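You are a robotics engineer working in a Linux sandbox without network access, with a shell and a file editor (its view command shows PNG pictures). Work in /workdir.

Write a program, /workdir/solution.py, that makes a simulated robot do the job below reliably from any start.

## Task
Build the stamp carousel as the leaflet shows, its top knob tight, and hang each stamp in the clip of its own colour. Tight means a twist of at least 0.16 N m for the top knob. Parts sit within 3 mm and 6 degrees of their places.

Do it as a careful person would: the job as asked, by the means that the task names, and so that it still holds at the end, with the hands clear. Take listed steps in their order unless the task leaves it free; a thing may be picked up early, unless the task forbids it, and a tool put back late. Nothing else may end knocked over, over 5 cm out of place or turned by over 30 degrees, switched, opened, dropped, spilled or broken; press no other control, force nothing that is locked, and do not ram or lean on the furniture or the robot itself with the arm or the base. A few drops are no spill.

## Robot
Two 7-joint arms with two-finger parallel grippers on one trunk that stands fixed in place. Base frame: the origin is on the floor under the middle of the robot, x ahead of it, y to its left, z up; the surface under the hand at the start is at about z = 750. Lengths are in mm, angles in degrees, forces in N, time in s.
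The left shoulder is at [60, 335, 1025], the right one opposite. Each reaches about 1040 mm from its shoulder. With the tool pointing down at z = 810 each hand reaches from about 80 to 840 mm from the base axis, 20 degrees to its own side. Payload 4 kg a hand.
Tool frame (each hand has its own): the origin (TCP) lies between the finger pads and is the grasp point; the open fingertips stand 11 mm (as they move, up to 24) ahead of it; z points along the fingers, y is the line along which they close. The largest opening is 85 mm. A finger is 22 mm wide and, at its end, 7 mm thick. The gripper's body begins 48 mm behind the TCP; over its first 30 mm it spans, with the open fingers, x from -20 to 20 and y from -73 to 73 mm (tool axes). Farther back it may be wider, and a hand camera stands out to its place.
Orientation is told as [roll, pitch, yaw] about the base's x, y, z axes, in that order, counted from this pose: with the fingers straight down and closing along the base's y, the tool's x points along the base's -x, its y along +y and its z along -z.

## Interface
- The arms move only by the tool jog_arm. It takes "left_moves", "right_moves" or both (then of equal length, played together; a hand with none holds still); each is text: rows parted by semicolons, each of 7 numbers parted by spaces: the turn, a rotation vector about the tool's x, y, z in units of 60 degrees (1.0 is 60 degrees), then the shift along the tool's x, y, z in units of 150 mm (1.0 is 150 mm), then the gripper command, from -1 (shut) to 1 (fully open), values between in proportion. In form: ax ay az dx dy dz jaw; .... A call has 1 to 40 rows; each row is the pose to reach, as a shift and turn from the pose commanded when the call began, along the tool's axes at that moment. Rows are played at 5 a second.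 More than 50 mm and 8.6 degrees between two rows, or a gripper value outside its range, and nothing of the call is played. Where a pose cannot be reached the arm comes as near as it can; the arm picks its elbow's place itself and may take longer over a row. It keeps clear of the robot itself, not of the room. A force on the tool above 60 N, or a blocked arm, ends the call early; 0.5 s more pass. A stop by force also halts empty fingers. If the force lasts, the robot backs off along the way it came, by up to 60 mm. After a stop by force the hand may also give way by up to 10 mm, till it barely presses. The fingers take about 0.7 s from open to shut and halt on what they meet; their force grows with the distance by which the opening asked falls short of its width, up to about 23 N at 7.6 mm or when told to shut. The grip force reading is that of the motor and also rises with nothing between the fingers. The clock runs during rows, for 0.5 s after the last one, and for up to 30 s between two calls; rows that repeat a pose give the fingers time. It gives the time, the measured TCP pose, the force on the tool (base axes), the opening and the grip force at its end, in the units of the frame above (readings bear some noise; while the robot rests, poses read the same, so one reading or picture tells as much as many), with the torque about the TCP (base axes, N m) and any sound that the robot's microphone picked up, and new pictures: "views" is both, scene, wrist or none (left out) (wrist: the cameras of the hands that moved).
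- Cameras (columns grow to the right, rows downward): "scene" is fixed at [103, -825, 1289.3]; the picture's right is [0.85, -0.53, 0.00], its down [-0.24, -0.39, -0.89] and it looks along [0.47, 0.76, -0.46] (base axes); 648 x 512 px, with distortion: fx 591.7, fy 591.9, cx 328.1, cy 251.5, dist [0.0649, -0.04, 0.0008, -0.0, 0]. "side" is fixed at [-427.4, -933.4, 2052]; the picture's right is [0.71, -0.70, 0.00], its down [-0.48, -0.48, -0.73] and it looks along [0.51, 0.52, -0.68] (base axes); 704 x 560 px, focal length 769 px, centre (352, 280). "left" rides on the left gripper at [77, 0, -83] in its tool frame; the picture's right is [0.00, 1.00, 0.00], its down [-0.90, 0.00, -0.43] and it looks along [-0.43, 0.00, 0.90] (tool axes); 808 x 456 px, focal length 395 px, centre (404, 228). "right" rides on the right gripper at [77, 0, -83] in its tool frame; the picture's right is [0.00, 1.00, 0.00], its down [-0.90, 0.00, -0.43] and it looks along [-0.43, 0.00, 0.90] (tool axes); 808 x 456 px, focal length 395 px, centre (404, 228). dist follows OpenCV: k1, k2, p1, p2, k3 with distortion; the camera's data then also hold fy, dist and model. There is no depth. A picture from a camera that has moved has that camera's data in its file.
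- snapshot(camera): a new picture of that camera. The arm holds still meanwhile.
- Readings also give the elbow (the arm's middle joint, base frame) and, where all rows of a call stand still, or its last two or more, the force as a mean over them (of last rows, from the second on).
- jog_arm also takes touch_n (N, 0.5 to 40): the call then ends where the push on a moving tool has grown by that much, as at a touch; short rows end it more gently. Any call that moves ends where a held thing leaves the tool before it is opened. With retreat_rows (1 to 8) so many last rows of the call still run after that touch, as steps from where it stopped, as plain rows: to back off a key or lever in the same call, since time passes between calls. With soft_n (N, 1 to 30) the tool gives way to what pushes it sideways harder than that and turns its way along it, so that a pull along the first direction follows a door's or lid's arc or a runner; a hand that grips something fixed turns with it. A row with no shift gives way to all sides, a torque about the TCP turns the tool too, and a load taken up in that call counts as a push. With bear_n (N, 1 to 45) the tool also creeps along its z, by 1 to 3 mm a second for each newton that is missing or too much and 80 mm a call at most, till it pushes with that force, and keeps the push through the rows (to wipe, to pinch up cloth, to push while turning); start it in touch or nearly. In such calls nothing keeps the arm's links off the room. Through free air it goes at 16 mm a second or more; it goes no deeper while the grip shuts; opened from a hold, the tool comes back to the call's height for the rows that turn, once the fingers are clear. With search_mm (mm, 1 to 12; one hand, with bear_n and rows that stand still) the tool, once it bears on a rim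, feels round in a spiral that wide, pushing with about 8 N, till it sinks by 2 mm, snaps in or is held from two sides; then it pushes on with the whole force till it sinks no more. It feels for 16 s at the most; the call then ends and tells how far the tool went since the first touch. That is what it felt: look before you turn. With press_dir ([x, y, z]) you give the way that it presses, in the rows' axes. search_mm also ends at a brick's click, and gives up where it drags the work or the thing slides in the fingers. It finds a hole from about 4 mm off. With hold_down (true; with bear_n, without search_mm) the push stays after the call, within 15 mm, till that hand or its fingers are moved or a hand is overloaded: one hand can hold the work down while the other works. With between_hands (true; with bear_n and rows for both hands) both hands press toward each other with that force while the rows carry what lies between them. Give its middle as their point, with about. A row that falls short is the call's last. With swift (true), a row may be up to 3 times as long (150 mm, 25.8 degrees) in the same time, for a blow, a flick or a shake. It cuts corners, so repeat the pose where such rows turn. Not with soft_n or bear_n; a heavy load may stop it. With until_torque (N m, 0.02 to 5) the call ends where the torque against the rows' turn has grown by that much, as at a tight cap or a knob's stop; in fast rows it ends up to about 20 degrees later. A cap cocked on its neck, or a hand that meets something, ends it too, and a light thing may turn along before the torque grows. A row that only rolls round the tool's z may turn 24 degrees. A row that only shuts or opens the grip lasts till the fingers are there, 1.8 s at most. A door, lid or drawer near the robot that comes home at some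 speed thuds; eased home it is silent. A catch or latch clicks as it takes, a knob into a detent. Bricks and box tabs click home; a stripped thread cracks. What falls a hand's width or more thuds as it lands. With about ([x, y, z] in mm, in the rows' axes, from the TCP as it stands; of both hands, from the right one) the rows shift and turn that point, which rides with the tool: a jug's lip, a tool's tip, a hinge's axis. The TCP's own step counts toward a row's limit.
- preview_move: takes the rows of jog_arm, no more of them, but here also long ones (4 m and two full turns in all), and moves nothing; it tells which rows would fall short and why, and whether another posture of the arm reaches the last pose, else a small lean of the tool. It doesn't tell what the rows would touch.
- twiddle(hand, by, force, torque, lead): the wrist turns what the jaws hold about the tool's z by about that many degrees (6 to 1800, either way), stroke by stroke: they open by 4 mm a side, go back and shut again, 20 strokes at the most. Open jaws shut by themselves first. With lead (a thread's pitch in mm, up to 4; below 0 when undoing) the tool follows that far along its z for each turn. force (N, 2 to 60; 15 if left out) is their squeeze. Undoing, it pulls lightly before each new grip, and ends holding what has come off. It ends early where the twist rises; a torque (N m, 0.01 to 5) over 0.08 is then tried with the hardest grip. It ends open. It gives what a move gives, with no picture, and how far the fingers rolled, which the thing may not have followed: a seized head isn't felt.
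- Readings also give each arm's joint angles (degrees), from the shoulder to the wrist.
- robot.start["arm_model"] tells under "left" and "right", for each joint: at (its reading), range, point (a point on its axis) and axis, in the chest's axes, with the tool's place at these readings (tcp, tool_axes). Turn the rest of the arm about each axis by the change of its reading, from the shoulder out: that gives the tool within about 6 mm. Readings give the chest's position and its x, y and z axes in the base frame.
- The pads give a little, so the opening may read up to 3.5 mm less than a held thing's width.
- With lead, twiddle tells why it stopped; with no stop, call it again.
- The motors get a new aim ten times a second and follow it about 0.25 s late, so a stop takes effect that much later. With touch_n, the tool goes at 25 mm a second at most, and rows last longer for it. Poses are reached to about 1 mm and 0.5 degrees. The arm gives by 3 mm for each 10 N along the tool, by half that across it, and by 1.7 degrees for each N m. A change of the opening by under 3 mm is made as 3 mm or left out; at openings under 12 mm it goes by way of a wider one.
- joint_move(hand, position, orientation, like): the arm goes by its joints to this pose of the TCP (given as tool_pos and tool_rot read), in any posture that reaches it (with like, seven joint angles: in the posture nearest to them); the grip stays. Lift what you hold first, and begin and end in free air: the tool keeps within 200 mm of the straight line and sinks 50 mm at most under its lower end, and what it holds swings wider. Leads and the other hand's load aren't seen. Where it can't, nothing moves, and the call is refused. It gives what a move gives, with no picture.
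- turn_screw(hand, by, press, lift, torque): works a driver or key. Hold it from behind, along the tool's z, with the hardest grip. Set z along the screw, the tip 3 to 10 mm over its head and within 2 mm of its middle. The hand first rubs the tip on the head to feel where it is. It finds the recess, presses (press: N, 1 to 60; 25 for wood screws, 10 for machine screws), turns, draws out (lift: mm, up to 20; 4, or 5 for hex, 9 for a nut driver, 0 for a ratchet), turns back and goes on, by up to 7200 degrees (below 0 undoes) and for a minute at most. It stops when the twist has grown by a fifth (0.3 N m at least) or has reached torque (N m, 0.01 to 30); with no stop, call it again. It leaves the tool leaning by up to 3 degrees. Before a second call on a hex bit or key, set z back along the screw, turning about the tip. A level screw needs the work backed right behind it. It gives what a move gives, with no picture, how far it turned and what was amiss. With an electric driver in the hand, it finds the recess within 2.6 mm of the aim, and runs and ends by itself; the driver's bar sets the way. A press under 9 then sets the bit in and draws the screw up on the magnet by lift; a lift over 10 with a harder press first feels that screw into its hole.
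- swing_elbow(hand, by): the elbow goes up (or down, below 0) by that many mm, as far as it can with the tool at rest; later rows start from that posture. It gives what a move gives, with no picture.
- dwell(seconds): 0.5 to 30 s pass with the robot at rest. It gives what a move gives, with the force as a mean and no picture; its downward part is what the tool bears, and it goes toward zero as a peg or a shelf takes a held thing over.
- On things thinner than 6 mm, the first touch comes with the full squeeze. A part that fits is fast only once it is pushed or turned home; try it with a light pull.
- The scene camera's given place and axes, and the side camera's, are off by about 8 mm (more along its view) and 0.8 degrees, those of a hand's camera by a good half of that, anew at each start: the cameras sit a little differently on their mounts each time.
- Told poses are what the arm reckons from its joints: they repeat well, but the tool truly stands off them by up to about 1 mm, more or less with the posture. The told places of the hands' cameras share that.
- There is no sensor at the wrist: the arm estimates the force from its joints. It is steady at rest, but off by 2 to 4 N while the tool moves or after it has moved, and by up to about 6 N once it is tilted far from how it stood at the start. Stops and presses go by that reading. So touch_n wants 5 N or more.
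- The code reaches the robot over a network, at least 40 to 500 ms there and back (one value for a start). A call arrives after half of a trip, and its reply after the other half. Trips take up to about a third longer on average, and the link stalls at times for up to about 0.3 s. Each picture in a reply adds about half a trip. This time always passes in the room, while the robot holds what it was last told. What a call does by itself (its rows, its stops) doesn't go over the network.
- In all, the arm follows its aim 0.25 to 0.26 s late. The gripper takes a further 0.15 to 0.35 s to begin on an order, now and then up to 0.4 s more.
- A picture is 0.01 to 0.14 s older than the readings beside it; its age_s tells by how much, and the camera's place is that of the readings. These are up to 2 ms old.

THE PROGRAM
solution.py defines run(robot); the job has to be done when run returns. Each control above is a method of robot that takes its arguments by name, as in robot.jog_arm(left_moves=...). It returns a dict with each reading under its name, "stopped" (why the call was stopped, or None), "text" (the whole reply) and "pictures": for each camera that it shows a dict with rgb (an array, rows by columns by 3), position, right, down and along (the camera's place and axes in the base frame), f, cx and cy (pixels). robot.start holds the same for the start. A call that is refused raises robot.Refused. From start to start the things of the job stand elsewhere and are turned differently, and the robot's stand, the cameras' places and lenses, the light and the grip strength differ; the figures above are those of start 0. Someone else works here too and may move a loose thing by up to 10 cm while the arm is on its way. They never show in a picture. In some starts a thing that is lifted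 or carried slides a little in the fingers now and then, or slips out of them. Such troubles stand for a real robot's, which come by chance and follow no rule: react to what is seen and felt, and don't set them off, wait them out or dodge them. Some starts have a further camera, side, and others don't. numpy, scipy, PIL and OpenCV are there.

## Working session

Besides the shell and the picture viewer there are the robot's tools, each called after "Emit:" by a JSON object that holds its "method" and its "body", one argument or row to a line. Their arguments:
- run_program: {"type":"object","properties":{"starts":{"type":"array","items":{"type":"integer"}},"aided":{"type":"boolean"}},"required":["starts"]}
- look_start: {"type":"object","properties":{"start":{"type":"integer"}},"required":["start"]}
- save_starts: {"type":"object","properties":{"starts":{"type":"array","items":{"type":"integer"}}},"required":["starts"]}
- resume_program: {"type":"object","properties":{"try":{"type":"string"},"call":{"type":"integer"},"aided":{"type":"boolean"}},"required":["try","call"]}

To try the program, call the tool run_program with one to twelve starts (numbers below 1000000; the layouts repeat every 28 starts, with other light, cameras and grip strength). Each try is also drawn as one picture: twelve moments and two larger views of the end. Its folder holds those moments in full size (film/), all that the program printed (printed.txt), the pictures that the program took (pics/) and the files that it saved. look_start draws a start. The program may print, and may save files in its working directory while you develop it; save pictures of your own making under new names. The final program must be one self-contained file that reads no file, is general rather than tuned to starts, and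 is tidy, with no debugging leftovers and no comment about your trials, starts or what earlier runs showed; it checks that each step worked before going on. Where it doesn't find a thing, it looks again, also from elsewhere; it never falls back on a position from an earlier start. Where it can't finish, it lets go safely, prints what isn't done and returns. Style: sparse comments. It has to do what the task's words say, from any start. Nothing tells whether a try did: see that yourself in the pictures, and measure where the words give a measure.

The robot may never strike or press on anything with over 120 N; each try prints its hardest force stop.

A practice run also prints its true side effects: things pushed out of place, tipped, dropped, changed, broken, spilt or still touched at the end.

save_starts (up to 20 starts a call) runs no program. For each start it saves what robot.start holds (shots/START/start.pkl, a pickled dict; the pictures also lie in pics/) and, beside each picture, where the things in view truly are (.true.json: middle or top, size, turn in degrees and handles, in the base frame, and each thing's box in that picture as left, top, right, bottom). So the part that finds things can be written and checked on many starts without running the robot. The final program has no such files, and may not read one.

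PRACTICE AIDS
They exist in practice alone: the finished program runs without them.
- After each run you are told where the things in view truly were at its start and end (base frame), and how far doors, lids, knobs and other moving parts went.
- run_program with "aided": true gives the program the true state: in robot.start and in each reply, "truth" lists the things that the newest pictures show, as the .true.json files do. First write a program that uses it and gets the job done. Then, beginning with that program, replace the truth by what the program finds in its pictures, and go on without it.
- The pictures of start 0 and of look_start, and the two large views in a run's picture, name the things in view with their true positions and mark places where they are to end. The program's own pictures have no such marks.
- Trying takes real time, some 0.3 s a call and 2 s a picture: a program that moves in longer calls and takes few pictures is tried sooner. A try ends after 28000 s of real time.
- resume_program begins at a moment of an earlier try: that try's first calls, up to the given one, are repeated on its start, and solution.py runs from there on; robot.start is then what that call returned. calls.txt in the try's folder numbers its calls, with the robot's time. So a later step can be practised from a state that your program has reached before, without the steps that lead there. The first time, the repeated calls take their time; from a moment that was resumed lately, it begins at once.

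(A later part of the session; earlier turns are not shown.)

```bash
cd /workdir; wc -l src/*; cat src/i_job.py
```

```text
   126 src/a_base.py
   177 src/b_shape.py
    71 src/c_chain.py
   252 src/d_view.py
   371 src/e_find.py
   345 src/f_scene.py
   318 src/g_watch.py
   285 src/h_plan.py
   405 src/i_job.py
  2350 total


class Job(Planner):
    """Handles the parts, step by step."""

    twisted = False

    def check_pick(self, arm, part):
        """Looks whether the part and its neighbours still lie as they did."""
        view = arm.look()
        near = [other for other in self.loose() if across(other.centre - part.centre) < 120]
        gone = self.doubted([view], [other for other in near if not (other.trusted or is_elusive(other))])
        if gone:
            self.forget(gone)
            raise Mishap(f"the {gone[0].name} is no longer where it was")
        return view

    def pick(self, part, route, grip):
        arm = self.take(route.arm)
        arm.travel(route)
        if arm.aim.p[2] > route.hover.p[2] + 15:
            self.check_pick(arm, part)
        arm.opening = grip.opening
        arm.descend(route)
        arm.jaws(grip.opening)
        view, trial = self.check_pick(arm, part), part.at(part.pose)
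        # From straight above, a hanging stamp does not show how it is turned.
        hangs = part.mounted and is_stamp(part)
        fit([Prior(trial, [3, 3, 1, 0.1, 0.1, 0.1]) if hangs else resting(trial, 3)], [view], WIDE_FIT, self.scene.parts)
        seen = agreement(trial, [view], self.scene.parts) > BELIEVABLE - 0.1
        pose, there = trial.pose if seen else part.pose, seen or part.trusted or is_elusive(part)
        part.trusted = False
        tool = grip.tool(pose)
        if there and arm.slide(backed(tool, 25)) and arm.creep(tool, 10):
            arm.jaws(0)
            grip.width = grip.width if grip.firm else max(arm.width, 10)
            if abs(arm.width + 1 - grip.width) < 4:
                self.forget([part])
                arm.held, arm.grip, part.pose = part, grip, pose
                return arm
            arm.jaws(grip.opening)
        arm.slide(route.hover)
        if part is not self.foot:
            self.forget([part])
        raise Mishap(f"the {part.name} could not be taken")

    def lift(self, arm):
        start = arm.aim
        if not (arm.slide(start + 12 * UP, step=6) and arm.slide(start + 70 * UP)):
            raise Mishap(f"the {arm.held.name} could not be lifted")
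        self.check_hold(arm, arm.look())

    def release(self, arm, back=45):
        part = arm.let_go()
        self.scene.parts.append(part)
        arm.jaws(arm.grip.width + 9)
        arm.slide(backed(arm.aim, back), step=20)
        return part

    def put_down(self, arm, avoid=None):
        part = arm.held
        spots = self.free_spots(arm, part, avoid) or self.free_spots(arm, part)
        slants = (0, ON_EDGE, None) if is_wheel(part) else (0, *LYING, None)
        route = next(filter(None, (self.rest_route(arm, part, arm.grip, slant, spots) for slant in slants)), None)
        if route is None:
            raise Trouble(f"there is no room to put the {part.name} down")
        rest = route.goal @ arm.grip.pose
        self.take(arm).go(route)
        self.check_hold(arm, arm.look())
        arm.slide(arm.grip.tool(rest + 8 * UP))
        arm.slide(arm.grip.tool(rest + -1 * UP), step=4, touch_n=6)
        self.release(arm)
        view = arm.look()
        fit([resting(part, 3)], [view], WIDE_FIT, self.scene.parts)
        if agreement(part, [view], self.scene.parts) < BELIEVABLE:
            self.forget([part])

    def shift(self, part, avoid=None):
        """Stands or lays the part on a free spot. False if it cannot be taken as things lie."""
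        plan = self.plan_shift(part, avoid)
        if plan:
            arm = self.pick(part, *plan[1:])
            self.lift(arm)
            self.put_down(arm, avoid)
        return bool(plan)

    def drag(self, part):
        """Pulls the part clear of its neighbours. False if the fingers cannot get at it."""
        plan = self.plan(part, self.pinches(part), self.drag_route)
        if plan:
            arm = self.pick(part, *plan[1:])
            route, height = self.drag_route(arm, part, arm.grip), arm.aim.p[2]
            if route:
                arm.slide(route.hover, route.goal, step=5, touch_n=10)
                arm.slide(arm.aim + (height - arm.aim.p[2]) * UP, step=4, touch_n=6)
            self.forget([self.release(arm)])
        return bool(plan)

    def make_room(self, part):
        """Moves whatever keeps the part from being mounted: things beside the carousel, itself or its neighbours."""
        blockers = [other for other in self.in_the_way(self.site) if other is not part]
        if not (any(map(self.shift, blockers)) or self.shift(part, part if lean(part.pose.R) < 5 else None)
                or any(self.shift(other, part) for other in self.hindrances(part))
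                or any(map(self.drag, sorted(blockers + [part], key=lambda other: lean(other.pose.R) < 5)))):
            self.forget([part])
            raise Mishap(f"there is no way to take the {part.name}")

    def tidy(self, wanted=None):
        """Empties the hands of all but the wanted part, and finds what was lost."""
        if self.foot not in self.scene.parts:
            self.leave_foot()
        for arm in self.arms:
            if arm.held and arm.held is not wanted:
                self.put_down(arm)
        lost = [part for part in self.missing() if part is wanted or part not in self.vain_hunts]
        if lost and not any(arm.held for arm in self.arms):
            self.hunt()
        for part in self.loose():
            self.scene.unsink(part)

    def move_foot(self):
        shift = (self.site - self.foot.pose.p) * (1, 1, 0)

        def onward(arm, foot, grip):
            tools = self.clear_way(foot, grip, [foot.pose + 10 * UP, foot.pose + shift + 10 * UP], need=4)
            route = self.pick_route(arm, foot, grip)
            return tools and arm.trace(route.posture, tools)[1] < math.inf and route

        plan = self.plan(self.foot, self.grips(self.foot, SLANTED[:3]), onward)
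        if not plan:
            raise Mishap("there is no way to carry the foot")
        arm = self.pick(self.foot, *plan[1:])
        start = arm.aim
        arm.slide(start + 15 * UP, step=5)
        arm.slide(start + 15 * UP + shift, step=12)
        self.leave_foot()

    def leave_foot(self):
        arm = min(self.arms, key=lambda arm: across(arm.tool.p - self.foot.pose.p) * (arm.held is not self.foot))
        if arm.held:
            arm.slide(arm.aim + -15 * UP, step=5, touch_n=18)
            arm.let_go()
        self.foot.pose = Pose([*self.foot.pose.p[:2], TABLE])
        self.scene.parts.append(self.foot)
        arm.jaws(40)
        arm.slide(arm.aim + 70 * UP, step=20)
        if not self.check_carousel([arm.look()]):
            self.find_carousel()

    def prepare(self):
        """Clears the ground round the carousel and brings the foot within reach of both arms."""
        self.choose_site()
        for _ in range(12):
            try:
                self.tidy()
                if across(self.site - self.foot.pose.p) < 12:
                    self.site = self.foot.pose.p
                if any(map(self.shift, self.in_the_way(self.site))):
                    continue
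                if across(self.site - self.foot.pose.p) < 12:
                    return
                self.move_foot()
            except Mishap as mishap:
                print(mishap)
                if self.foot in self.scene.parts and not self.missing():
                    self.find_carousel()
                    self.choose_site()

    def approach(self, arm, route):
        """Carries the part to the route's hover; measures it and the carousel from above and there."""
        arm.travel(route)
        if arm.aim.p[2] > route.hover.p[2] + 5:
            self.check_work(arm, route)
        arm.descend(route)
        self.check_work(arm, route)

    def check_work(self, arm, route=None):
        view, before, seat = arm.look(), arm.grip.pose, self.seat(arm.held)
        if not self.check_hold(arm, view):
            raise Mishap(f"the {arm.held.name} cannot be made out in the fingers")
        if not self.check_carousel([view]):
            self.find_carousel()
            raise Mishap("the carousel was not seen in its place")
        change = before.offset(arm.grip.pose)
        if route and (across(self.seat(arm.held).p - seat.p) > 8 or np.linalg.norm(change[3:]) > 8):
            raise Mishap(f"the way for the {arm.held.name} has changed")

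    def lower(self, arm, pose):
        """Lowers the held part over the spindle; its tip and the step below the thread are felt for."""
        goal = arm.grip.tool(pose)
        arm.slide(arm.grip.tool(Pose([*pose.p[:2], self.foot.pose.p[2] + SPINDLE_TOP + 3], pose.R)))
        start = arm.aim
        for _ in range(4):
            if arm.slide(goal, touch_n=6) or arm.tool.p[2] < goal.p[2] + 2.2:
                return
            arm.feel()
            goal = Pose([*arm.tool.p[:2], min(goal.p[2], arm.tool.p[2] + 1)], goal.R)
        arm.slide(Pose([*arm.tool.p[:2], start.p[2] + 15], start.R), step=15)
        raise Mishap(f"the {arm.held.name} did not go over the spindle")

    def slip_on(self, arm):
        seat = self.as_shown(arm.held)
        self.lower(arm, self.lowest_hold(arm.grip, seat))
        self.release(arm, 70).pose = seat

    def screw_on(self, arm):
        knob = arm.held
        seat = self.seat(knob)
        self.lower(arm, seat + UNSCREWED * UP)
        arm.slide(arm.aim + -2 * UP, touch_n=5)
        self.scene.parts.append(arm.let_go())
        if lean(-arm.aim.R) > 3:
            arm.jaws(arm.grip.width + 12)
        self.tighten(arm, knob)

    def tighten(self, arm, knob):
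        """Turns till the twist has stopped the fingers twice in a row."""
        self.twisted, stopped = False, False
        for _ in range(12):
            if arm.opening:
                grip = band_grip(knob, KNOB.bands[0], heading(arm.aim.R[:, 0]), 0)
                arm.slide(grip.tool(Pose(self.seat(knob).p + UP)))
            before, (rolled, stopped) = stopped, arm.twiddle(540)
            self.twisted = before and stopped and rolled < 60
            if self.twisted:
                break
        knob.pose = self.seat(knob)
        arm.slide(arm.aim + 60 * UP, step=20)

    def hang(self, arm):
        stamp = arm.held

        def way():
            return [arm.grip.tool(pose) for pose in self.clip_way(stamp)]

        before, mouth, _ = way()
        if arm.creep(before, 8) and arm.creep(mouth, 10):
            if self.check_carousel([arm.look()]) and across(way()[1].p - arm.tool.p) < 4:
                arm.slide(way()[2], step=5, touch_n=6)
                self.release(arm)
                return
        arm.slide(before, before + 45 * UP, step=12)
        raise Mishap(f"the {stamp.name} did not enter its clip")

    def confirm(self, arm, part):
        """Checks that the part sits in its place, if need be from other sides too."""
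        views = [arm.look()]
        if not (self.check_carousel(views) and self.seen_seated(part, views)):
            self.forget([part])
            if not self.seen_seated(part, self.find_carousel()):
                raise Mishap(f"the {part.name} is not in its place")

    def fetch(self, part):
        """Takes the part up for mounting; None if it first had to be looked for or moved."""
        if part in self.missing() and (part.pose is None or not self.seen_seated(part, self.find_carousel())):
            raise Mishap(f"the {part.name} was not found")
        if part.mounted:
            return None
        if part.shape is KNOB and self.straighten(self.parts["small wheel"]):
            self.straighten(self.parts["small wheel"])
        plan = self.plan(part, self.grips(part, (0,)), self.mount_route)
        if plan is None and is_stamp(part) and lean(part.pose.R) < 5:
            plan = self.plan(part, self.grips(part, SLANTED[1:]), self.mount_route)
        if plan is None:
            self.make_room(part)
            return None
        arm = self.pick(part, *plan[1:])
        self.lift(arm)
        return arm

    def mount(self, part):
        failures = 0
        for attempt in range(36):
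            if part.mounted or failures > 13 or self.vain_hunts.get(part, 0) > 3:
                break
            self.unrest = np.clip(attempt + failures - 3, 0, 8)
            try:
                if not self.mounted() and across(self.site - self.foot.pose.p) > 25:
                    self.prepare()
                self.site = self.foot.pose.p
                self.tidy(part if failures % 3 < 2 else None)
                arm = next((arm for arm in self.arms if arm.held is part), None) or self.fetch(part)
                route = arm and self.mount_route(arm, part, arm.grip)
                if route:
                    self.approach(arm, route)
                    (self.hang if is_stamp(part) else self.screw_on if part.shape is KNOB else self.slip_on)(arm)
                    self.confirm(arm, part)
                elif arm:
                    self.put_down(arm)
            except Mishap as mishap:
                print(mishap)
                failures += 1
        self.unrest = 0.0
        return part.mounted

    def straighten(self, part):
        """Sets a hanging stamp or the small wheel right, if it is askew. True if it was."""
        goal, hangs = self.as_shown(part), is_stamp(part)
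        way = [pose + UP * (5 if hangs else 1) for pose in (part.pose, goal)] + [goal]
        skip = [self.wheel_of(part)] if hangs else self.scene.parts

        def onward(arm, _, grip):
            tools = self.clear_way(part, grip, way, skip, 1)
            return tools and arm.route(tools)

        crooked = abs(part.pose.offset(goal)[5]) > (4 if hangs else 3)
        if hangs:
            neck = UP * part.shape.seat
            crooked |= lean(part.pose.R) > 5 or np.linalg.norm(goal(neck) - part.pose(neck)) > 2.7
        plan = crooked and part.mounted and self.plan(part, self.grips(part, SLANTED[:5 if hangs else 1]), onward)
        if plan:
            arm = self.pick(part, *plan[1:])
            arm.slide(*map(arm.grip.tool, way), step=5, touch_n=8)
            self.release(arm, 45 if hangs else 70)
            self.confirm(arm, part)
        return bool(plan)

    def inspect(self):
        """Looks the hanging stamps over; one that two rounds of views miss counts as lost. False if any was set right."""
        self.tidy()
        doubted = list(filter(is_stamp, self.mounted()))
        for _ in range(2):
            if doubted:
                views = self.find_carousel()
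                doubted = [part for part in doubted if not self.seen_seated(part, views)]
        self.forget(doubted)
        return not [stamp for stamp in filter(is_stamp, self.mounted()) if self.straighten(stamp)]

    def stack(self, *names):
        for name in names:
            if not self.mount(self.parts[name]):
                raise Trouble(f"the {name} could not be mounted")

    def hang_all(self, colours):
        stamps = [self.parts[colour + " stamp"] for colour in colours]
        for _ in range(4):
            for stamp in sorted(stamps, key=lambda stamp: lean(stamp.pose.R) if stamp in self.loose() else 180):
                self.mount(stamp)
            try:
                if self.inspect() and all(stamp.mounted for stamp in stamps):
                    return
            except Mishap as mishap:
                print(mishap)

    def tight(self):
        knob = self.parts["knob"]
        return self.twisted and knob.mounted and knob.pose.p[2] < self.seat(knob).p[2] + 2.7

    def fasten(self):
        """Screws the knob on, and goes back to it if it is not tight or not down."""
        knob = self.parts["knob"]
        for _ in range(3):
            self.stack("knob")
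            plan = not self.tight() and self.plan(knob, self.grips(knob, (0,)), self.pick_route)
            if not plan:
                return
            _, route, grip = plan
            try:
                arm = self.take(route.arm)
                arm.go(route)
                arm.jaws(grip.opening)
                self.tighten(arm, knob)
                self.confirm(arm, knob)
            except Mishap as mishap:
                print(mishap)

    def build(self):
        self.stack("first sleeve", "large wheel")
        self.hang_all(LARGE_COLOURS)
        self.stack("second sleeve", "small wheel")
        self.fasten()
        self.hang_all(LARGE_COLOURS + SMALL_COLOURS)

    def undone(self):
        names = [f"the {name} is not in its place" for name, part in self.parts.items() if not part.mounted]
        return names + ["the knob is not tight"] * (not self.tight())

    def finish(self):
        """Lets go of whatever is still held and takes the hands away."""
        for arm in sorted(self.arms, key=lambda arm: not arm.held):
            try:
                if arm.held is self.foot:
                    self.leave_foot()
                elif arm.held:
                    self.put_down(arm)
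            except Trouble:
                if arm.held:
                    arm.slide(arm.aim + (TABLE + 20 - arm.aim.p[2]) * UP, touch_n=6)
                    self.release(arm)
            try:
                arm.park()
            except Trouble:
                arm.slide(arm.aim + 60 * UP)


def run(robot):
    job = Job(robot)
    try:
        job.survey()
        job.prepare()
        job.build()
    except (Trouble, robot.Refused) as trouble:
        print(trouble)
    job.finish()
    print("Not done: " + "; ".join(job.undone()) if job.undone() else "The carousel is built and all stamps hang.")
```

```bash
cd /workdir; cat src/g_watch.py; cat dev/inj3.py; cat dev/dbg.py; cat dev/sub.py
```

```text
STACK = {"first sleeve": FOOT_TOP, "large wheel": FOOT_TOP + SLEEVE, "second sleeve": FOOT_TOP + SLEEVE + HUB,
         "small wheel": FOOT_TOP + 2 * SLEEVE + HUB, "knob": FOOT_TOP + 2 * SLEEVE + 2 * HUB}
UNSCREWED = 6.0
BELIEVABLE = 0.5
WIDE_FIT = 8, 5, 3, 2, 2


def is_stamp(part):
    return part.shape in (LARGE_STAMP, SMALL_STAMP)


def is_wheel(part):
    return part.shape in (LARGE_WHEEL, SMALL_WHEEL)


def is_elusive(part):
    """A lying sleeve mirrors the table, so that pictures show it only roughly."""
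    return part.shape is TUBE and lean(part.pose.R) > 45


def resting(part, sideways):
    level = lean(part.pose.R) < 2.5
    return Prior(part, [sideways, sideways, 1.0] + [0.2 if level else 2.0] * 2 + [3 * sideways])


class Watch:
    """Finds the parts with the hands' cameras and keeps track of them."""

    def __init__(self, robot):
        self.scene = Scene()
        self.arms = [Arm(robot, name, self.scene) for name in ("left", "right")]
        self.foot = Part("foot", FOOT)
        self.parts = {part.name: part for part in kit()}
        self.vain_hunts, self.dice = {}, np.random.default_rng(0)

    def loose(self):
        return [part for part in self.scene.parts if not part.mounted and part is not self.foot]

    def mounted(self):
        return [part for part in self.scene.parts if part.mounted]

    def missing(self):
        held = [arm.held for arm in self.arms]
        return [part for part in self.parts.values() if part not in self.scene.parts and part not in held]

    def forget(self, parts):
        self.scene.parts = self.scene.besides(*parts)
        for part in parts:
            part.mounted = False

    def wheel_of(self, stamp):
        return self.parts["large wheel" if stamp.shape is LARGE_STAMP else "small wheel"]

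    def seat(self, part):
        """Where the part belongs. A stamp's label faces outward; the others keep their turn."""
        if not is_stamp(part):
            return stood_up(part.pose, self.foot.pose.p + UP * STACK[part.name])
        wheel = self.wheel_of(part)
        out = wheel.pose.R @ toward(90 * wheel.colours.index(part.colours[0]))
        return Pose(wheel.pose(5 * UP) + wheel.shape.reach * out - part.shape.seat * UP, yawed(heading(out) + 90))

    def over_seat(self, part):
        if part.pose is None or is_stamp(part) and not self.wheel_of(part).mounted:
            return False
        off = part.pose.p - self.seat(part).p
        return across(off) < 35 and off[2] > -10

    def take(self, arm):
        for other in self.arms:
            if other is not arm:
                other.park()
        return arm

    def nearest(self, place):
        return min(self.arms, key=lambda arm: (not arm.held, across(place - arm.chain.shoulder)))

    def view_from(self, arm, place, side):
        """A picture with the camera high over that place, or as near as the arm gets."""
        place = np.r_[place[:2], TABLE + (290 if arm.held else 232)] - 77 * toward(side)
        place[:2] = np.minimum(place[:2], (self.scene.back, self.scene.wall - 130))
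        out = (place - arm.chain.shoulder) * (1, 1, 0)
        place += unit(out) * (np.clip(across(out), 250, 600 if arm.held else 630) - across(out))
        route = arm.route([Pose(place, hand_down(side))])
        if route is None:
            return []
        self.take(arm).go(route)
        if not arm.held and arm.width < 60:
            arm.jaws(85)
        return [arm.look()]

    def circle(self, place):
        """Pictures of a place from three sides."""
        arm, start = self.nearest(place), self.dice.uniform(-25, 25)
        sides = start + np.array([180, -100 * arm.side, 10 * arm.side])
        return [view for side in sides for view in self.view_from(arm, place + 95 * toward(side), side)]

    def tour(self, arm, middle):
        stops = (-290, 250, 180), (-150, 250, 180), (-60, 40, -90), (-60, 210, -90), (130, 250, 0), (-60, 400, 90)
        return [view for x, y, side in stops for view in self.view_from(arm, middle + (x, arm.side * y, 0), arm.side * side)]

    def survey(self):
        views = {arm: [arm.first] for arm in self.arms}
        score, pose = find_foot([arm.first for arm in self.arms])
        middle = pose.p if score > 0.2 else np.mean([arm.tool.p for arm in self.arms], 0) + (80, -40, 0)
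        self.scene.wall = max(middle[1] + 520, 470)
        for shift in (0, -70, 70):
            for arm, own in views.items():
                own += self.tour(arm, middle + (shift, 0, 0))
                calibrate_on_pads(own)
                balance_colours(own)
            everything = sum(views.values(), [])
            score, self.foot.pose = find_foot(everything)
            boards = find_boards(everything)
            if score > 0.3 and len(boards) == 2:
                break
        else:
            raise Trouble("the foot and the two boards were not found")
        priors = [Prior(part, [10, 10, 0.3, 0.05, 0.05, 5]) for part in [self.foot] + boards]
        fit(priors, everything, WIDE_FIT, calibrate=True)
        self.scene.set_boards(boards)
        self.scene.parts = [self.foot]
        self.seek(everything)
        for arm, own in views.items():
            near = [part for part in self.scene.parts if len(best_views(part.centre, own, 3)) > 2]
            fit([resting(part, 3) for part in near], own, (3, 2, 2), self.scene.parts, calibrate=True)
        self.mark_cloth(Plan(everything))
        self.sort_sleeves()

    def sort_sleeves(self):
        """The sleeve that lies on the large wheel's side goes under that wheel."""
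        first, second, wheel = (self.parts[name] for name in ("first sleeve", "second sleeve", "large wheel"))
        if all(part in self.scene.parts for part in (first, second, wheel)):
            if abs(first.centre - wheel.centre)[1] > abs(second.centre - wheel.centre)[1]:
                first.pose, second.pose = second.pose, first.pose

    def mark_cloth(self, plan):
        places = plan.places()[::5, ::5][plan.blur(plan.paint("cloth", TABLE + 15), 8)[::5, ::5] > 0.4]
        places = places[places[:, 0] < self.scene.back]
        for part in self.scene.parts:
            places = places[np.linalg.norm(places - part.centre[:2], axis=1) > part.shape.radius + 15]
        self.scene.cloth = np.vstack([np.c_[places, np.full(len(places), TABLE + height)] for height in (15, 35)])

    def seek(self, views):
        """Looks for the missing parts. Gives the places that looked only a little like them."""
        hints = []
        for part in self.missing():
            score, pose = find(part, views, self.scene)
            if score > BELIEVABLE + (0.05 if part.colours else 0.1):
                part.trusted = part.pose is not None and difference(part, pose) < 3
                part.pose, part.label = pose, 0.0
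                read_label(part, views, self.scene.parts)
                self.scene.add(part)
            elif score > 0.3:
                hints.append(pose(part.shape.centre))
        return hints

    def doubted(self, views, parts):
        """The parts that the views show not to be where they were; those just nudged are followed."""
        gone = []
        for part in parts:
            score, share = np.array([likeness(part, view, self.scene.parts) for view in views]).T
            if share.max() > 0.7 and score @ share / share.sum() < BELIEVABLE:
                trial = part.at(part.pose)
                fit([resting(trial, 2)], views, WIDE_FIT, self.scene.parts)
                if agreement(trial, views, self.scene.parts) < BELIEVABLE - 0.1:
                    gone.append(part)
                else:
                    part.pose = trial.pose
        return gone

    def check_boards(self, views):
        """Follows a board that has been moved."""
        for found in find_boards(views):
            fit([Prior(found, [10, 10, 0.3, 0.05, 0.05, 5])], views, WIDE_FIT, self.scene.parts)
            board = min(self.scene.boards, key=lambda board: across(board.pose.p - found.pose.p))
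            new, old = (agreement(part, views, self.scene.parts) for part in (found, board))
            if new > BELIEVABLE + 0.1 and old < BELIEVABLE - 0.1:
                board.pose = found.pose

    def review(self, views):
        self.check_boards(views)
        self.check_carousel(views)
        for part in filter(self.over_seat, self.missing()):
            self.seen_seated(part, views)
        self.forget(self.doubted(views, self.loose()))

    def hunt(self):
        """Finds lost parts again: round their last places, all over the table, along its back, and where it seemed to be."""
        middle = np.mean([board.pose.p for board in self.scene.boards], 0) + self.dice.uniform(-45, 45, 3)
        places = [part.centre for part in self.missing() if part.pose is not None]
        views, hints = [], []

        def rounds():
            yield from map(self.circle, places)
            first = self.nearest(places[0] if places else middle)
            for arm in sorted(self.arms, key=lambda arm: arm is not first):
                yield self.tour(arm, middle + (60, 0, 0))
            for y in 0, 280, -280:
                yield self.circle(np.r_[self.scene.back, middle[1] + y, TABLE])
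            yield from map(self.circle, hints[:2])

        for new in filter(None, rounds()):
            self.review(new)
            hints = self.seek(views + new)
            if views:
                self.seek(new)
            views += new
            if not self.missing():
                break
        self.vain_hunts = {part: self.vain_hunts.get(part, 0) + 1 for part in self.missing()}

    def check_hold(self, arm, view):
        """Measures how the part sits in the fingers. False if it cannot be made out there."""
        part, waist, others = arm.held, arm.grip.waist, self.scene.parts
        part.pose = view.tool @ arm.grip.pose
        read_label(part, [view], others)
        expected = outline(part, view, others)[2].sum() + 1e-6
        jaws, axis = view.tool.R[:, 1], part.pose.R[:, 2]
        axes = np.c_[cross(jaws, axis), jaws, axis]

        def fitted(swing, shift, play, reaches=WIDE_FIT):
            trial = part.at(part.pose)
            Prior(trial, [1] * 6, pivot=waist).move(np.r_[-shift * UP, swing * jaws])
            fit([Prior(trial, [3, 0.5, play, 0.7, 5, 8], axes, waist)], [view], reaches, others)
            # A pose gains nothing by hiding edges, and large swings are unlikely.
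            shown = min(1, outline(trial, view, others)[2].sum() / expected)
            swung = abs(part.pose.offset(trial.pose)[3:] @ jaws)
            return agreement(trial, [view], others) * math.sqrt(shown) - swung / 400, trial.pose

        score, pose = fitted(0, 0, 0.15, (3, 2, 2))
        results = [(score + 0.035, pose)]
        for swing, shift in grid((0, 8, -8, 18, -18), (0, 4, -3, 8)):
            if len(results) > 1 and max(score for score, _ in results) > 0.73:
                break
            results.append(fitted(swing, shift, 3))
        score, part.pose = max(results, key=lambda result: result[0])
        arm.grip.pose = view.tool.inverse() @ part.pose
        return score > BELIEVABLE - 0.1

    def carry_along(self, base, before):
        """What hangs on the foot or on a wheel follows it."""
        for part in self.mounted():
            if base is self.foot:
                part.pose = part.pose + (base.pose.p - before.p)
            elif is_stamp(part) and self.wheel_of(part) is base:
                part.pose = base.pose @ before.inverse() @ part.pose

    def check_wheel(self, wheel, views, others):
        """Measures a mounted wheel's turn and tilt; it spins freely."""
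        before, seat = wheel.pose, self.seat(wheel)
        others = [part for part in others if not (part.mounted and is_stamp(part) and self.wheel_of(part) is wheel)]

        def fitted(spin):
            trial = wheel.at(spun(seat, spin))
            fit([Prior(trial, [0.7, 0.7, 0.7, 1.5, 1.5, 8], pivot=np.zeros(3))], views, WIDE_FIT, others)
            return agreement(trial, views, others), trial.pose

        score, pose = fitted(0)
        if score < BELIEVABLE and max(likeness(wheel, view, others)[1] for view in views) > 0.2:
            spins = sorted(range(0, 360, 5), key=lambda spin: -agreement(wheel.at(spun(seat, spin)), views, others))
            score, pose = max([(score + 0.08, pose)] + [fitted(spin) for spin in spins[:3]], key=lambda result: result[0])
        if score > 0.3:
            wheel.pose = pose
            self.carry_along(wheel, before)
        return score

    def check_carousel(self, views):
        """Measures where the foot and its wheels stand. False if the views do not show them there."""
        others = self.scene.parts + [arm.held for arm in self.arms if arm.held]
        before = self.foot.pose
        fit([Prior(self.foot, [3, 3, 0.7, 0.1, 0.1, 0.1], pivot=np.zeros(3))], views, WIDE_FIT, others)
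        self.carry_along(self.foot, before)
        scores = [self.check_wheel(wheel, views, others) for wheel in filter(is_wheel, self.mounted())]
        return agreement(self.foot, views, others) > 0.4 or max(scores, default=0) > BELIEVABLE

    def find_carousel(self):
        for _ in range(3):
            views, before = self.circle(self.foot.pose.p), self.foot.pose
            if views and self.check_carousel(views):
                return views
            score, pose = find_foot(views) if views else (0, None)
            if score > 0.3:
                before, self.foot.pose = self.foot.pose, pose
                self.carry_along(self.foot, before)
                if self.check_carousel(views):
                    return views
        raise Trouble("the carousel is no longer to be found")

    def seen_seated(self, part, views):
        """True if the views show the part in its place, or so near it that it need only be set right there."""
        seat, pivot = self.seat(part), UP * (part.shape.seat if is_stamp(part) else 0)
        others = self.scene.besides(part)

        def fitted(pose):
            trial = part.at(pose)
            if is_wheel(part):
                self.check_wheel(trial, views, others)
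            else:
                fit([Prior(trial, [1.5, 1.5, 1.5, 3, 3, 10], pivot=pivot)], views, WIDE_FIT, others)
            off = np.linalg.norm(trial.pose(pivot) - pose(pivot))
            near = off < 3 + 2 * is_stamp(part) and lean(trial.pose.R) < 6 + 9 * is_stamp(part)
            return agreement(trial, views, others) * near, trial.pose

        starts = [seat] + [seat + UNSCREWED * UP] * (part.shape is KNOB)
        if is_stamp(part):
            starts = [stood_up(part.pose, seat.p)] * (across(part.centre - seat.p) < 10) + [spun(seat, a) for a in (0, 30, -30)]
        score, pose = 0, None
        for start in starts:
            if score < 0.68:
                score, pose = max((score, pose), fitted(start), key=lambda result: result[0])
        # An empty clip looks a little like its stamp in a single view.
        if score < BELIEVABLE + (0.05 if is_stamp(part) and len(views) < 2 else -0.07):
            return False
        self.scene.parts = others + [part]
        part.pose, part.mounted = pose, True
        return True


_R3 = np.random.default_rng(int(time.time()))
def _hang(self, arm, _f=Job.hang):
    a = _R3.choice([-9, -6, 6, 9, 0, 0]); log("INJ spin", arm.held.name, a); arm.grip.pose = spun(arm.grip.pose, a); arm.held.pose = arm.tool @ arm.grip.pose
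    return _f(self, arm)
Job.hang = _hang
def _str(self, part, _f=Job.straighten):
    goal = self.as_shown(part); neck = UP * getattr(part.shape, "seat", 0); per = 90 if part.shape is SMALL_STAMP else 180
    t, w = true_of(part), true_of(self.wheel_of(part) if is_stamp(part) else self.parts["large wheel"])
    log("   STR", part.name, "spin %.1f lean %.1f off %.1f" % (-part.pose.offset(goal)[5], lean(part.pose.R), np.linalg.norm(goal(neck) - part.pose(neck))),
        "| true spin %.0f tilt %s" % (wrap(t[0][3] - w[0][3], 90), t[0][2]) if t and w else "")
    r = _f(self, part)
    if r: log("   STR done")
    return r
Job.straighten = _str


import os, pickle, time, traceback
W0 = os.times().elapsed
np.set_printoptions(precision=1, suppress=True, linewidth=200, legacy="1.25")
LOG = open("log.txt", "w"); ST = dict(t=0, n=0, job=None, looks=[]); SHOTS = []; TRUTH = {}
def true_of(p): return [v for k, v in TRUTH.items() if {"knob": "knob", "first": "sleeve0", "second": "sleeve0", "large": "large clip", "small": "small clip"}.get(p.name.split()[0], p.name.split()[0] + " hand") in k]
def log(*a): LOG.write(" ".join(map(str, a)) + "\n"); LOG.flush()
def wrapm(cls, name, before=None, after=None):
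    f = getattr(cls, name)
    def g(self, *a, **k):
        c = before(self, *a, **k) if before else None
        try: r = f(self, *a, **k)
        except Trouble as e:
            if not hasattr(e, "seen"): e.seen = 1; log("!! %s: %s" % (name, e))
            raise
        if after: after(self, r, c, *a, **k)
        return r
    setattr(cls, name, g)
class Spy:
    def __init__(s, r): s.r, s.start, s.Refused = r, r.start, r.Refused
    def __getattr__(s, n):
        def g(**k):
            try: r = getattr(s.r, n)(**k)
            except s.Refused as e: log("REFUSED", n, e, *([np.array(ST["r"][k["hand"] + "_joint angles"]), np.array(k["like"])] if n == "joint_move" else [])); raise
            for t in r.get("truth") or []:
                if "centre" in t: TRUTH[t["name"] + ("" if "sleeve" not in t["name"] else str(int(t["centre"][2] > 790 and math.dist(t["centre"][:2], ST["job"].foot.pose.p[:2]) < 9)) if ST["job"].foot.pose else "")] = (ST["n"], t["centre"], t.get("tilt"), t.get("yaw"))
            ST["n"] += 1; ST["t"] = r.get("time", ST["t"]); ST["op"] = n[:4] + "".join(" %s%s" % (q[:2], k[q]) for q in ("touch_n", "bear_n") if q in k); ST["r"] = r
            if n == "twiddle": log("#%d %.0f twiddle" % (ST["n"], ST["t"]), r["fingers rolled"], r["stopped"], r[k["hand"] + "_tool_pos"], r[k["hand"] + "_grip_width"])
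            return r
        return g
def _settle(self, reply, goal, _f=Arm.settle):
    try: return _f(self, reply, goal)
    finally:
        m = goal.offset(self.tool)
        log("#%d %.0f %s %s %s miss %s %.1f F%s w%.1f %s" % (ST["n"], ST["t"], self.name[0], ST["op"], goal.p, m[:3], np.linalg.norm(m[3:]), self.force.round().astype(int), self.width, (reply["stopped"] or "")[:60]))
Arm.settle = _settle
def state(job): return {p.name: (p.pose.p, p.pose.R, p.mounted, p in job.scene.parts) for p in [job.foot, *job.parts.values()] if p.pose is not None}
def _look(self, v, c):
    self.last = v; v.n = ST["n"]; j = ST["job"]
    ST["looks"].append(dict(n=v.n, arm=self.name, w=self.width, err=self.camera.error, grey=self.camera.grey, parts=state(j), boards=[(b.pose.p, b.pose.R) for b in j.scene.boards],
                            held=self.held and (self.held.name, self.grip.pose.p, self.grip.pose.R, self.grip.waist, self.grip.width)))
    pickle.dump(ST["looks"], open("looks.pkl", "wb"))
wrapm(Arm, "look", None, _look)
def crop(v, parts, size=200, half=None, at=None, text=""):
    U = np.vstack([v.pixels(p.pose(outline(p, v, parts)[0])) for p in parts])
    at = parts[0].centre if at is None else at; c = v.pixels(at)
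    h = (half or parts[0].shape.radius * 1.2) * v.focal / max(v.eye.local(at)[2], 30); s = size / 2 / h
    A = np.array([[s, 0, size / 2 - c[0] * s], [0, s, size / 2 - c[1] * s]])
    im = cv2.warpAffine((255 * (v.rgb / 255.) ** .7).astype(np.uint8), A, (size, size), flags=cv2.INTER_CUBIC)
    for u in U @ A[:, :2].T + A[:, 2]:
        if (u >= 0).all() and (u < size - 1).all(): im[int(u[1] + .5), int(u[0] + .5)] = (0, 255, 0)
    cv2.putText(im, "%d %s" % (getattr(v, "n", 0), text), (2, 12), 0, .42, (255, 255, 0)); SHOTS.append(im[..., ::-1].copy())
    k = (len(SHOTS) - 1) // 40; ims = SHOTS[40 * k:]; ims = ims + [SHOTS[0] * 0] * (-len(ims) % 8)
    cv2.imwrite("fits%d.png" % k, np.vstack([np.hstack(ims[i:i + 8]) for i in range(0, len(ims), 8)]))
def _hold(self, r, g, arm, view):
    s = agreement(arm.held, [view]); w = arm.grip.waist
    log("    hold", arm.held.name, r, "%.2f" % s, arm.grip.pose(w) - g(w), g.offset(arm.grip.pose)[3:], "label %.2f" % arm.held.label); crop(view, [arm.held], text="hold %.2f" % s)
wrapm(Watch, "check_hold", lambda s, arm, view: arm.grip.pose, _hold)
def _car(self, r, p, views):
    o = self.scene.parts + [a.held for a in self.arms if a.held]
    log("    foot", r, "%.2f" % agreement(self.foot, views, o), self.foot.pose.p, p.offset(self.foot.pose)[:3], *["| %s %.2f yaw %.1f lean %.1f" % (w.name[0], agreement(w, views, o), heading(w.pose.R[:, 0]), lean(w.pose.R)) for w in self.mounted() if is_wheel(w)])
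    crop(views[0], [self.foot] + self.mounted() + [a.held for a in self.arms if a.held], half=95, at=self.foot.pose.p + 90 * UP, text="foot")
wrapm(Watch, "check_carousel", lambda s, v: s.foot.pose, _car)
wrapm(Watch, "seen_seated", None, lambda s, r, c, part, views: log("    seated", part.name, r, "%.2f" % agreement(part, views, s.scene.parts), part.pose.p, "lean %.1f yaw %.1f" % (lean(part.pose.R), heading(part.pose.R[:, 0]))))
wrapm(Watch, "seek", lambda s, v: s.missing(), lambda s, r, c, v: [log("    found", p.name, *((p.centre, "lean %.0f yaw %.0f %.2f label %.2f" % (lean(p.pose.R), heading(p.pose.R[:, 0]), agreement(p, best_views(p.centre, v, 5), s.scene.parts), p.label)) if p in s.scene.parts else ["NOT"]), true_of(p) or "") for p in c])
wrapm(Watch, "doubted", None, lambda s, r, c, v, parts: r and log("    doubted", [p.name for p in r]))
wrapm(Watch, "survey", None, lambda s, r, c: log("    cal", [a.camera.error.round(2).tolist() for a in s.arms], "foot", s.foot.pose.p, "cloth", len(s.scene.cloth)))
wrapm(Job, "pick", lambda s, part, route, grip: log("== pick", part.name, route.arm.name, "lean %.0f tilt %.0f cam %.0f %s" % (lean(part.pose.R), grip.tilt(), heading(route.goal.R[:, 0]), "" if grip.firm else "PINCH"), part.centre) or part.pose,
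      lambda s, r, p, part, route, grip: (log("    moved", p.offset(part.pose)), crop(r.last, [part], text="pick")))
for _n in "put_down", "move_foot", "hunt", "find_carousel", "inspect", "finish", "slip_on", "screw_on", "hang", "approach", "make_room", "drag", "prepare", "tighten":
    wrapm(Job, _n, lambda s, *a, _n=_n: log("== %s" % _n, "cpu %.0f wall %.0f" % (time.process_time(), os.times().elapsed - W0)))
wrapm(Job, "__init__", lambda s, r: ST.update(job=s))
_run = run
def run(robot):
    try: _run(Spy(robot))
    except Exception: log(traceback.format_exc()); raise
    finally: log("END t %.0f calls %d cpu %.0f wall %.0f" % (ST["t"], ST["n"], time.process_time(), os.times().elapsed - W0))
def _sw(self, r, c, goal, posture):
    if abs(self.joints - posture).max() > 12 and r: log("    POSTURE", self.joints, posture)
wrapm(Arm, "swing", None, _sw)
wrapm(Arm, "steer", None, lambda s, r, c, goal, posture: log("    STEER", r, s.joints, posture))
def sub(f,a,b,n=1):
    f='/workdir/src/'+f; s=open(f).read(); assert s.count(a)==n,(f,a,s.count(a)); open(f,'w').write(s.replace(a,b))
def between(f,a,b,new):
    f='/workdir/src/'+f; s=open(f).read(); assert s.count(a)==1,(a,s.count(a)); i=s.index(a); j=s.index(b,i); open(f,'w').write(s[:i]+new+s[j:])
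```

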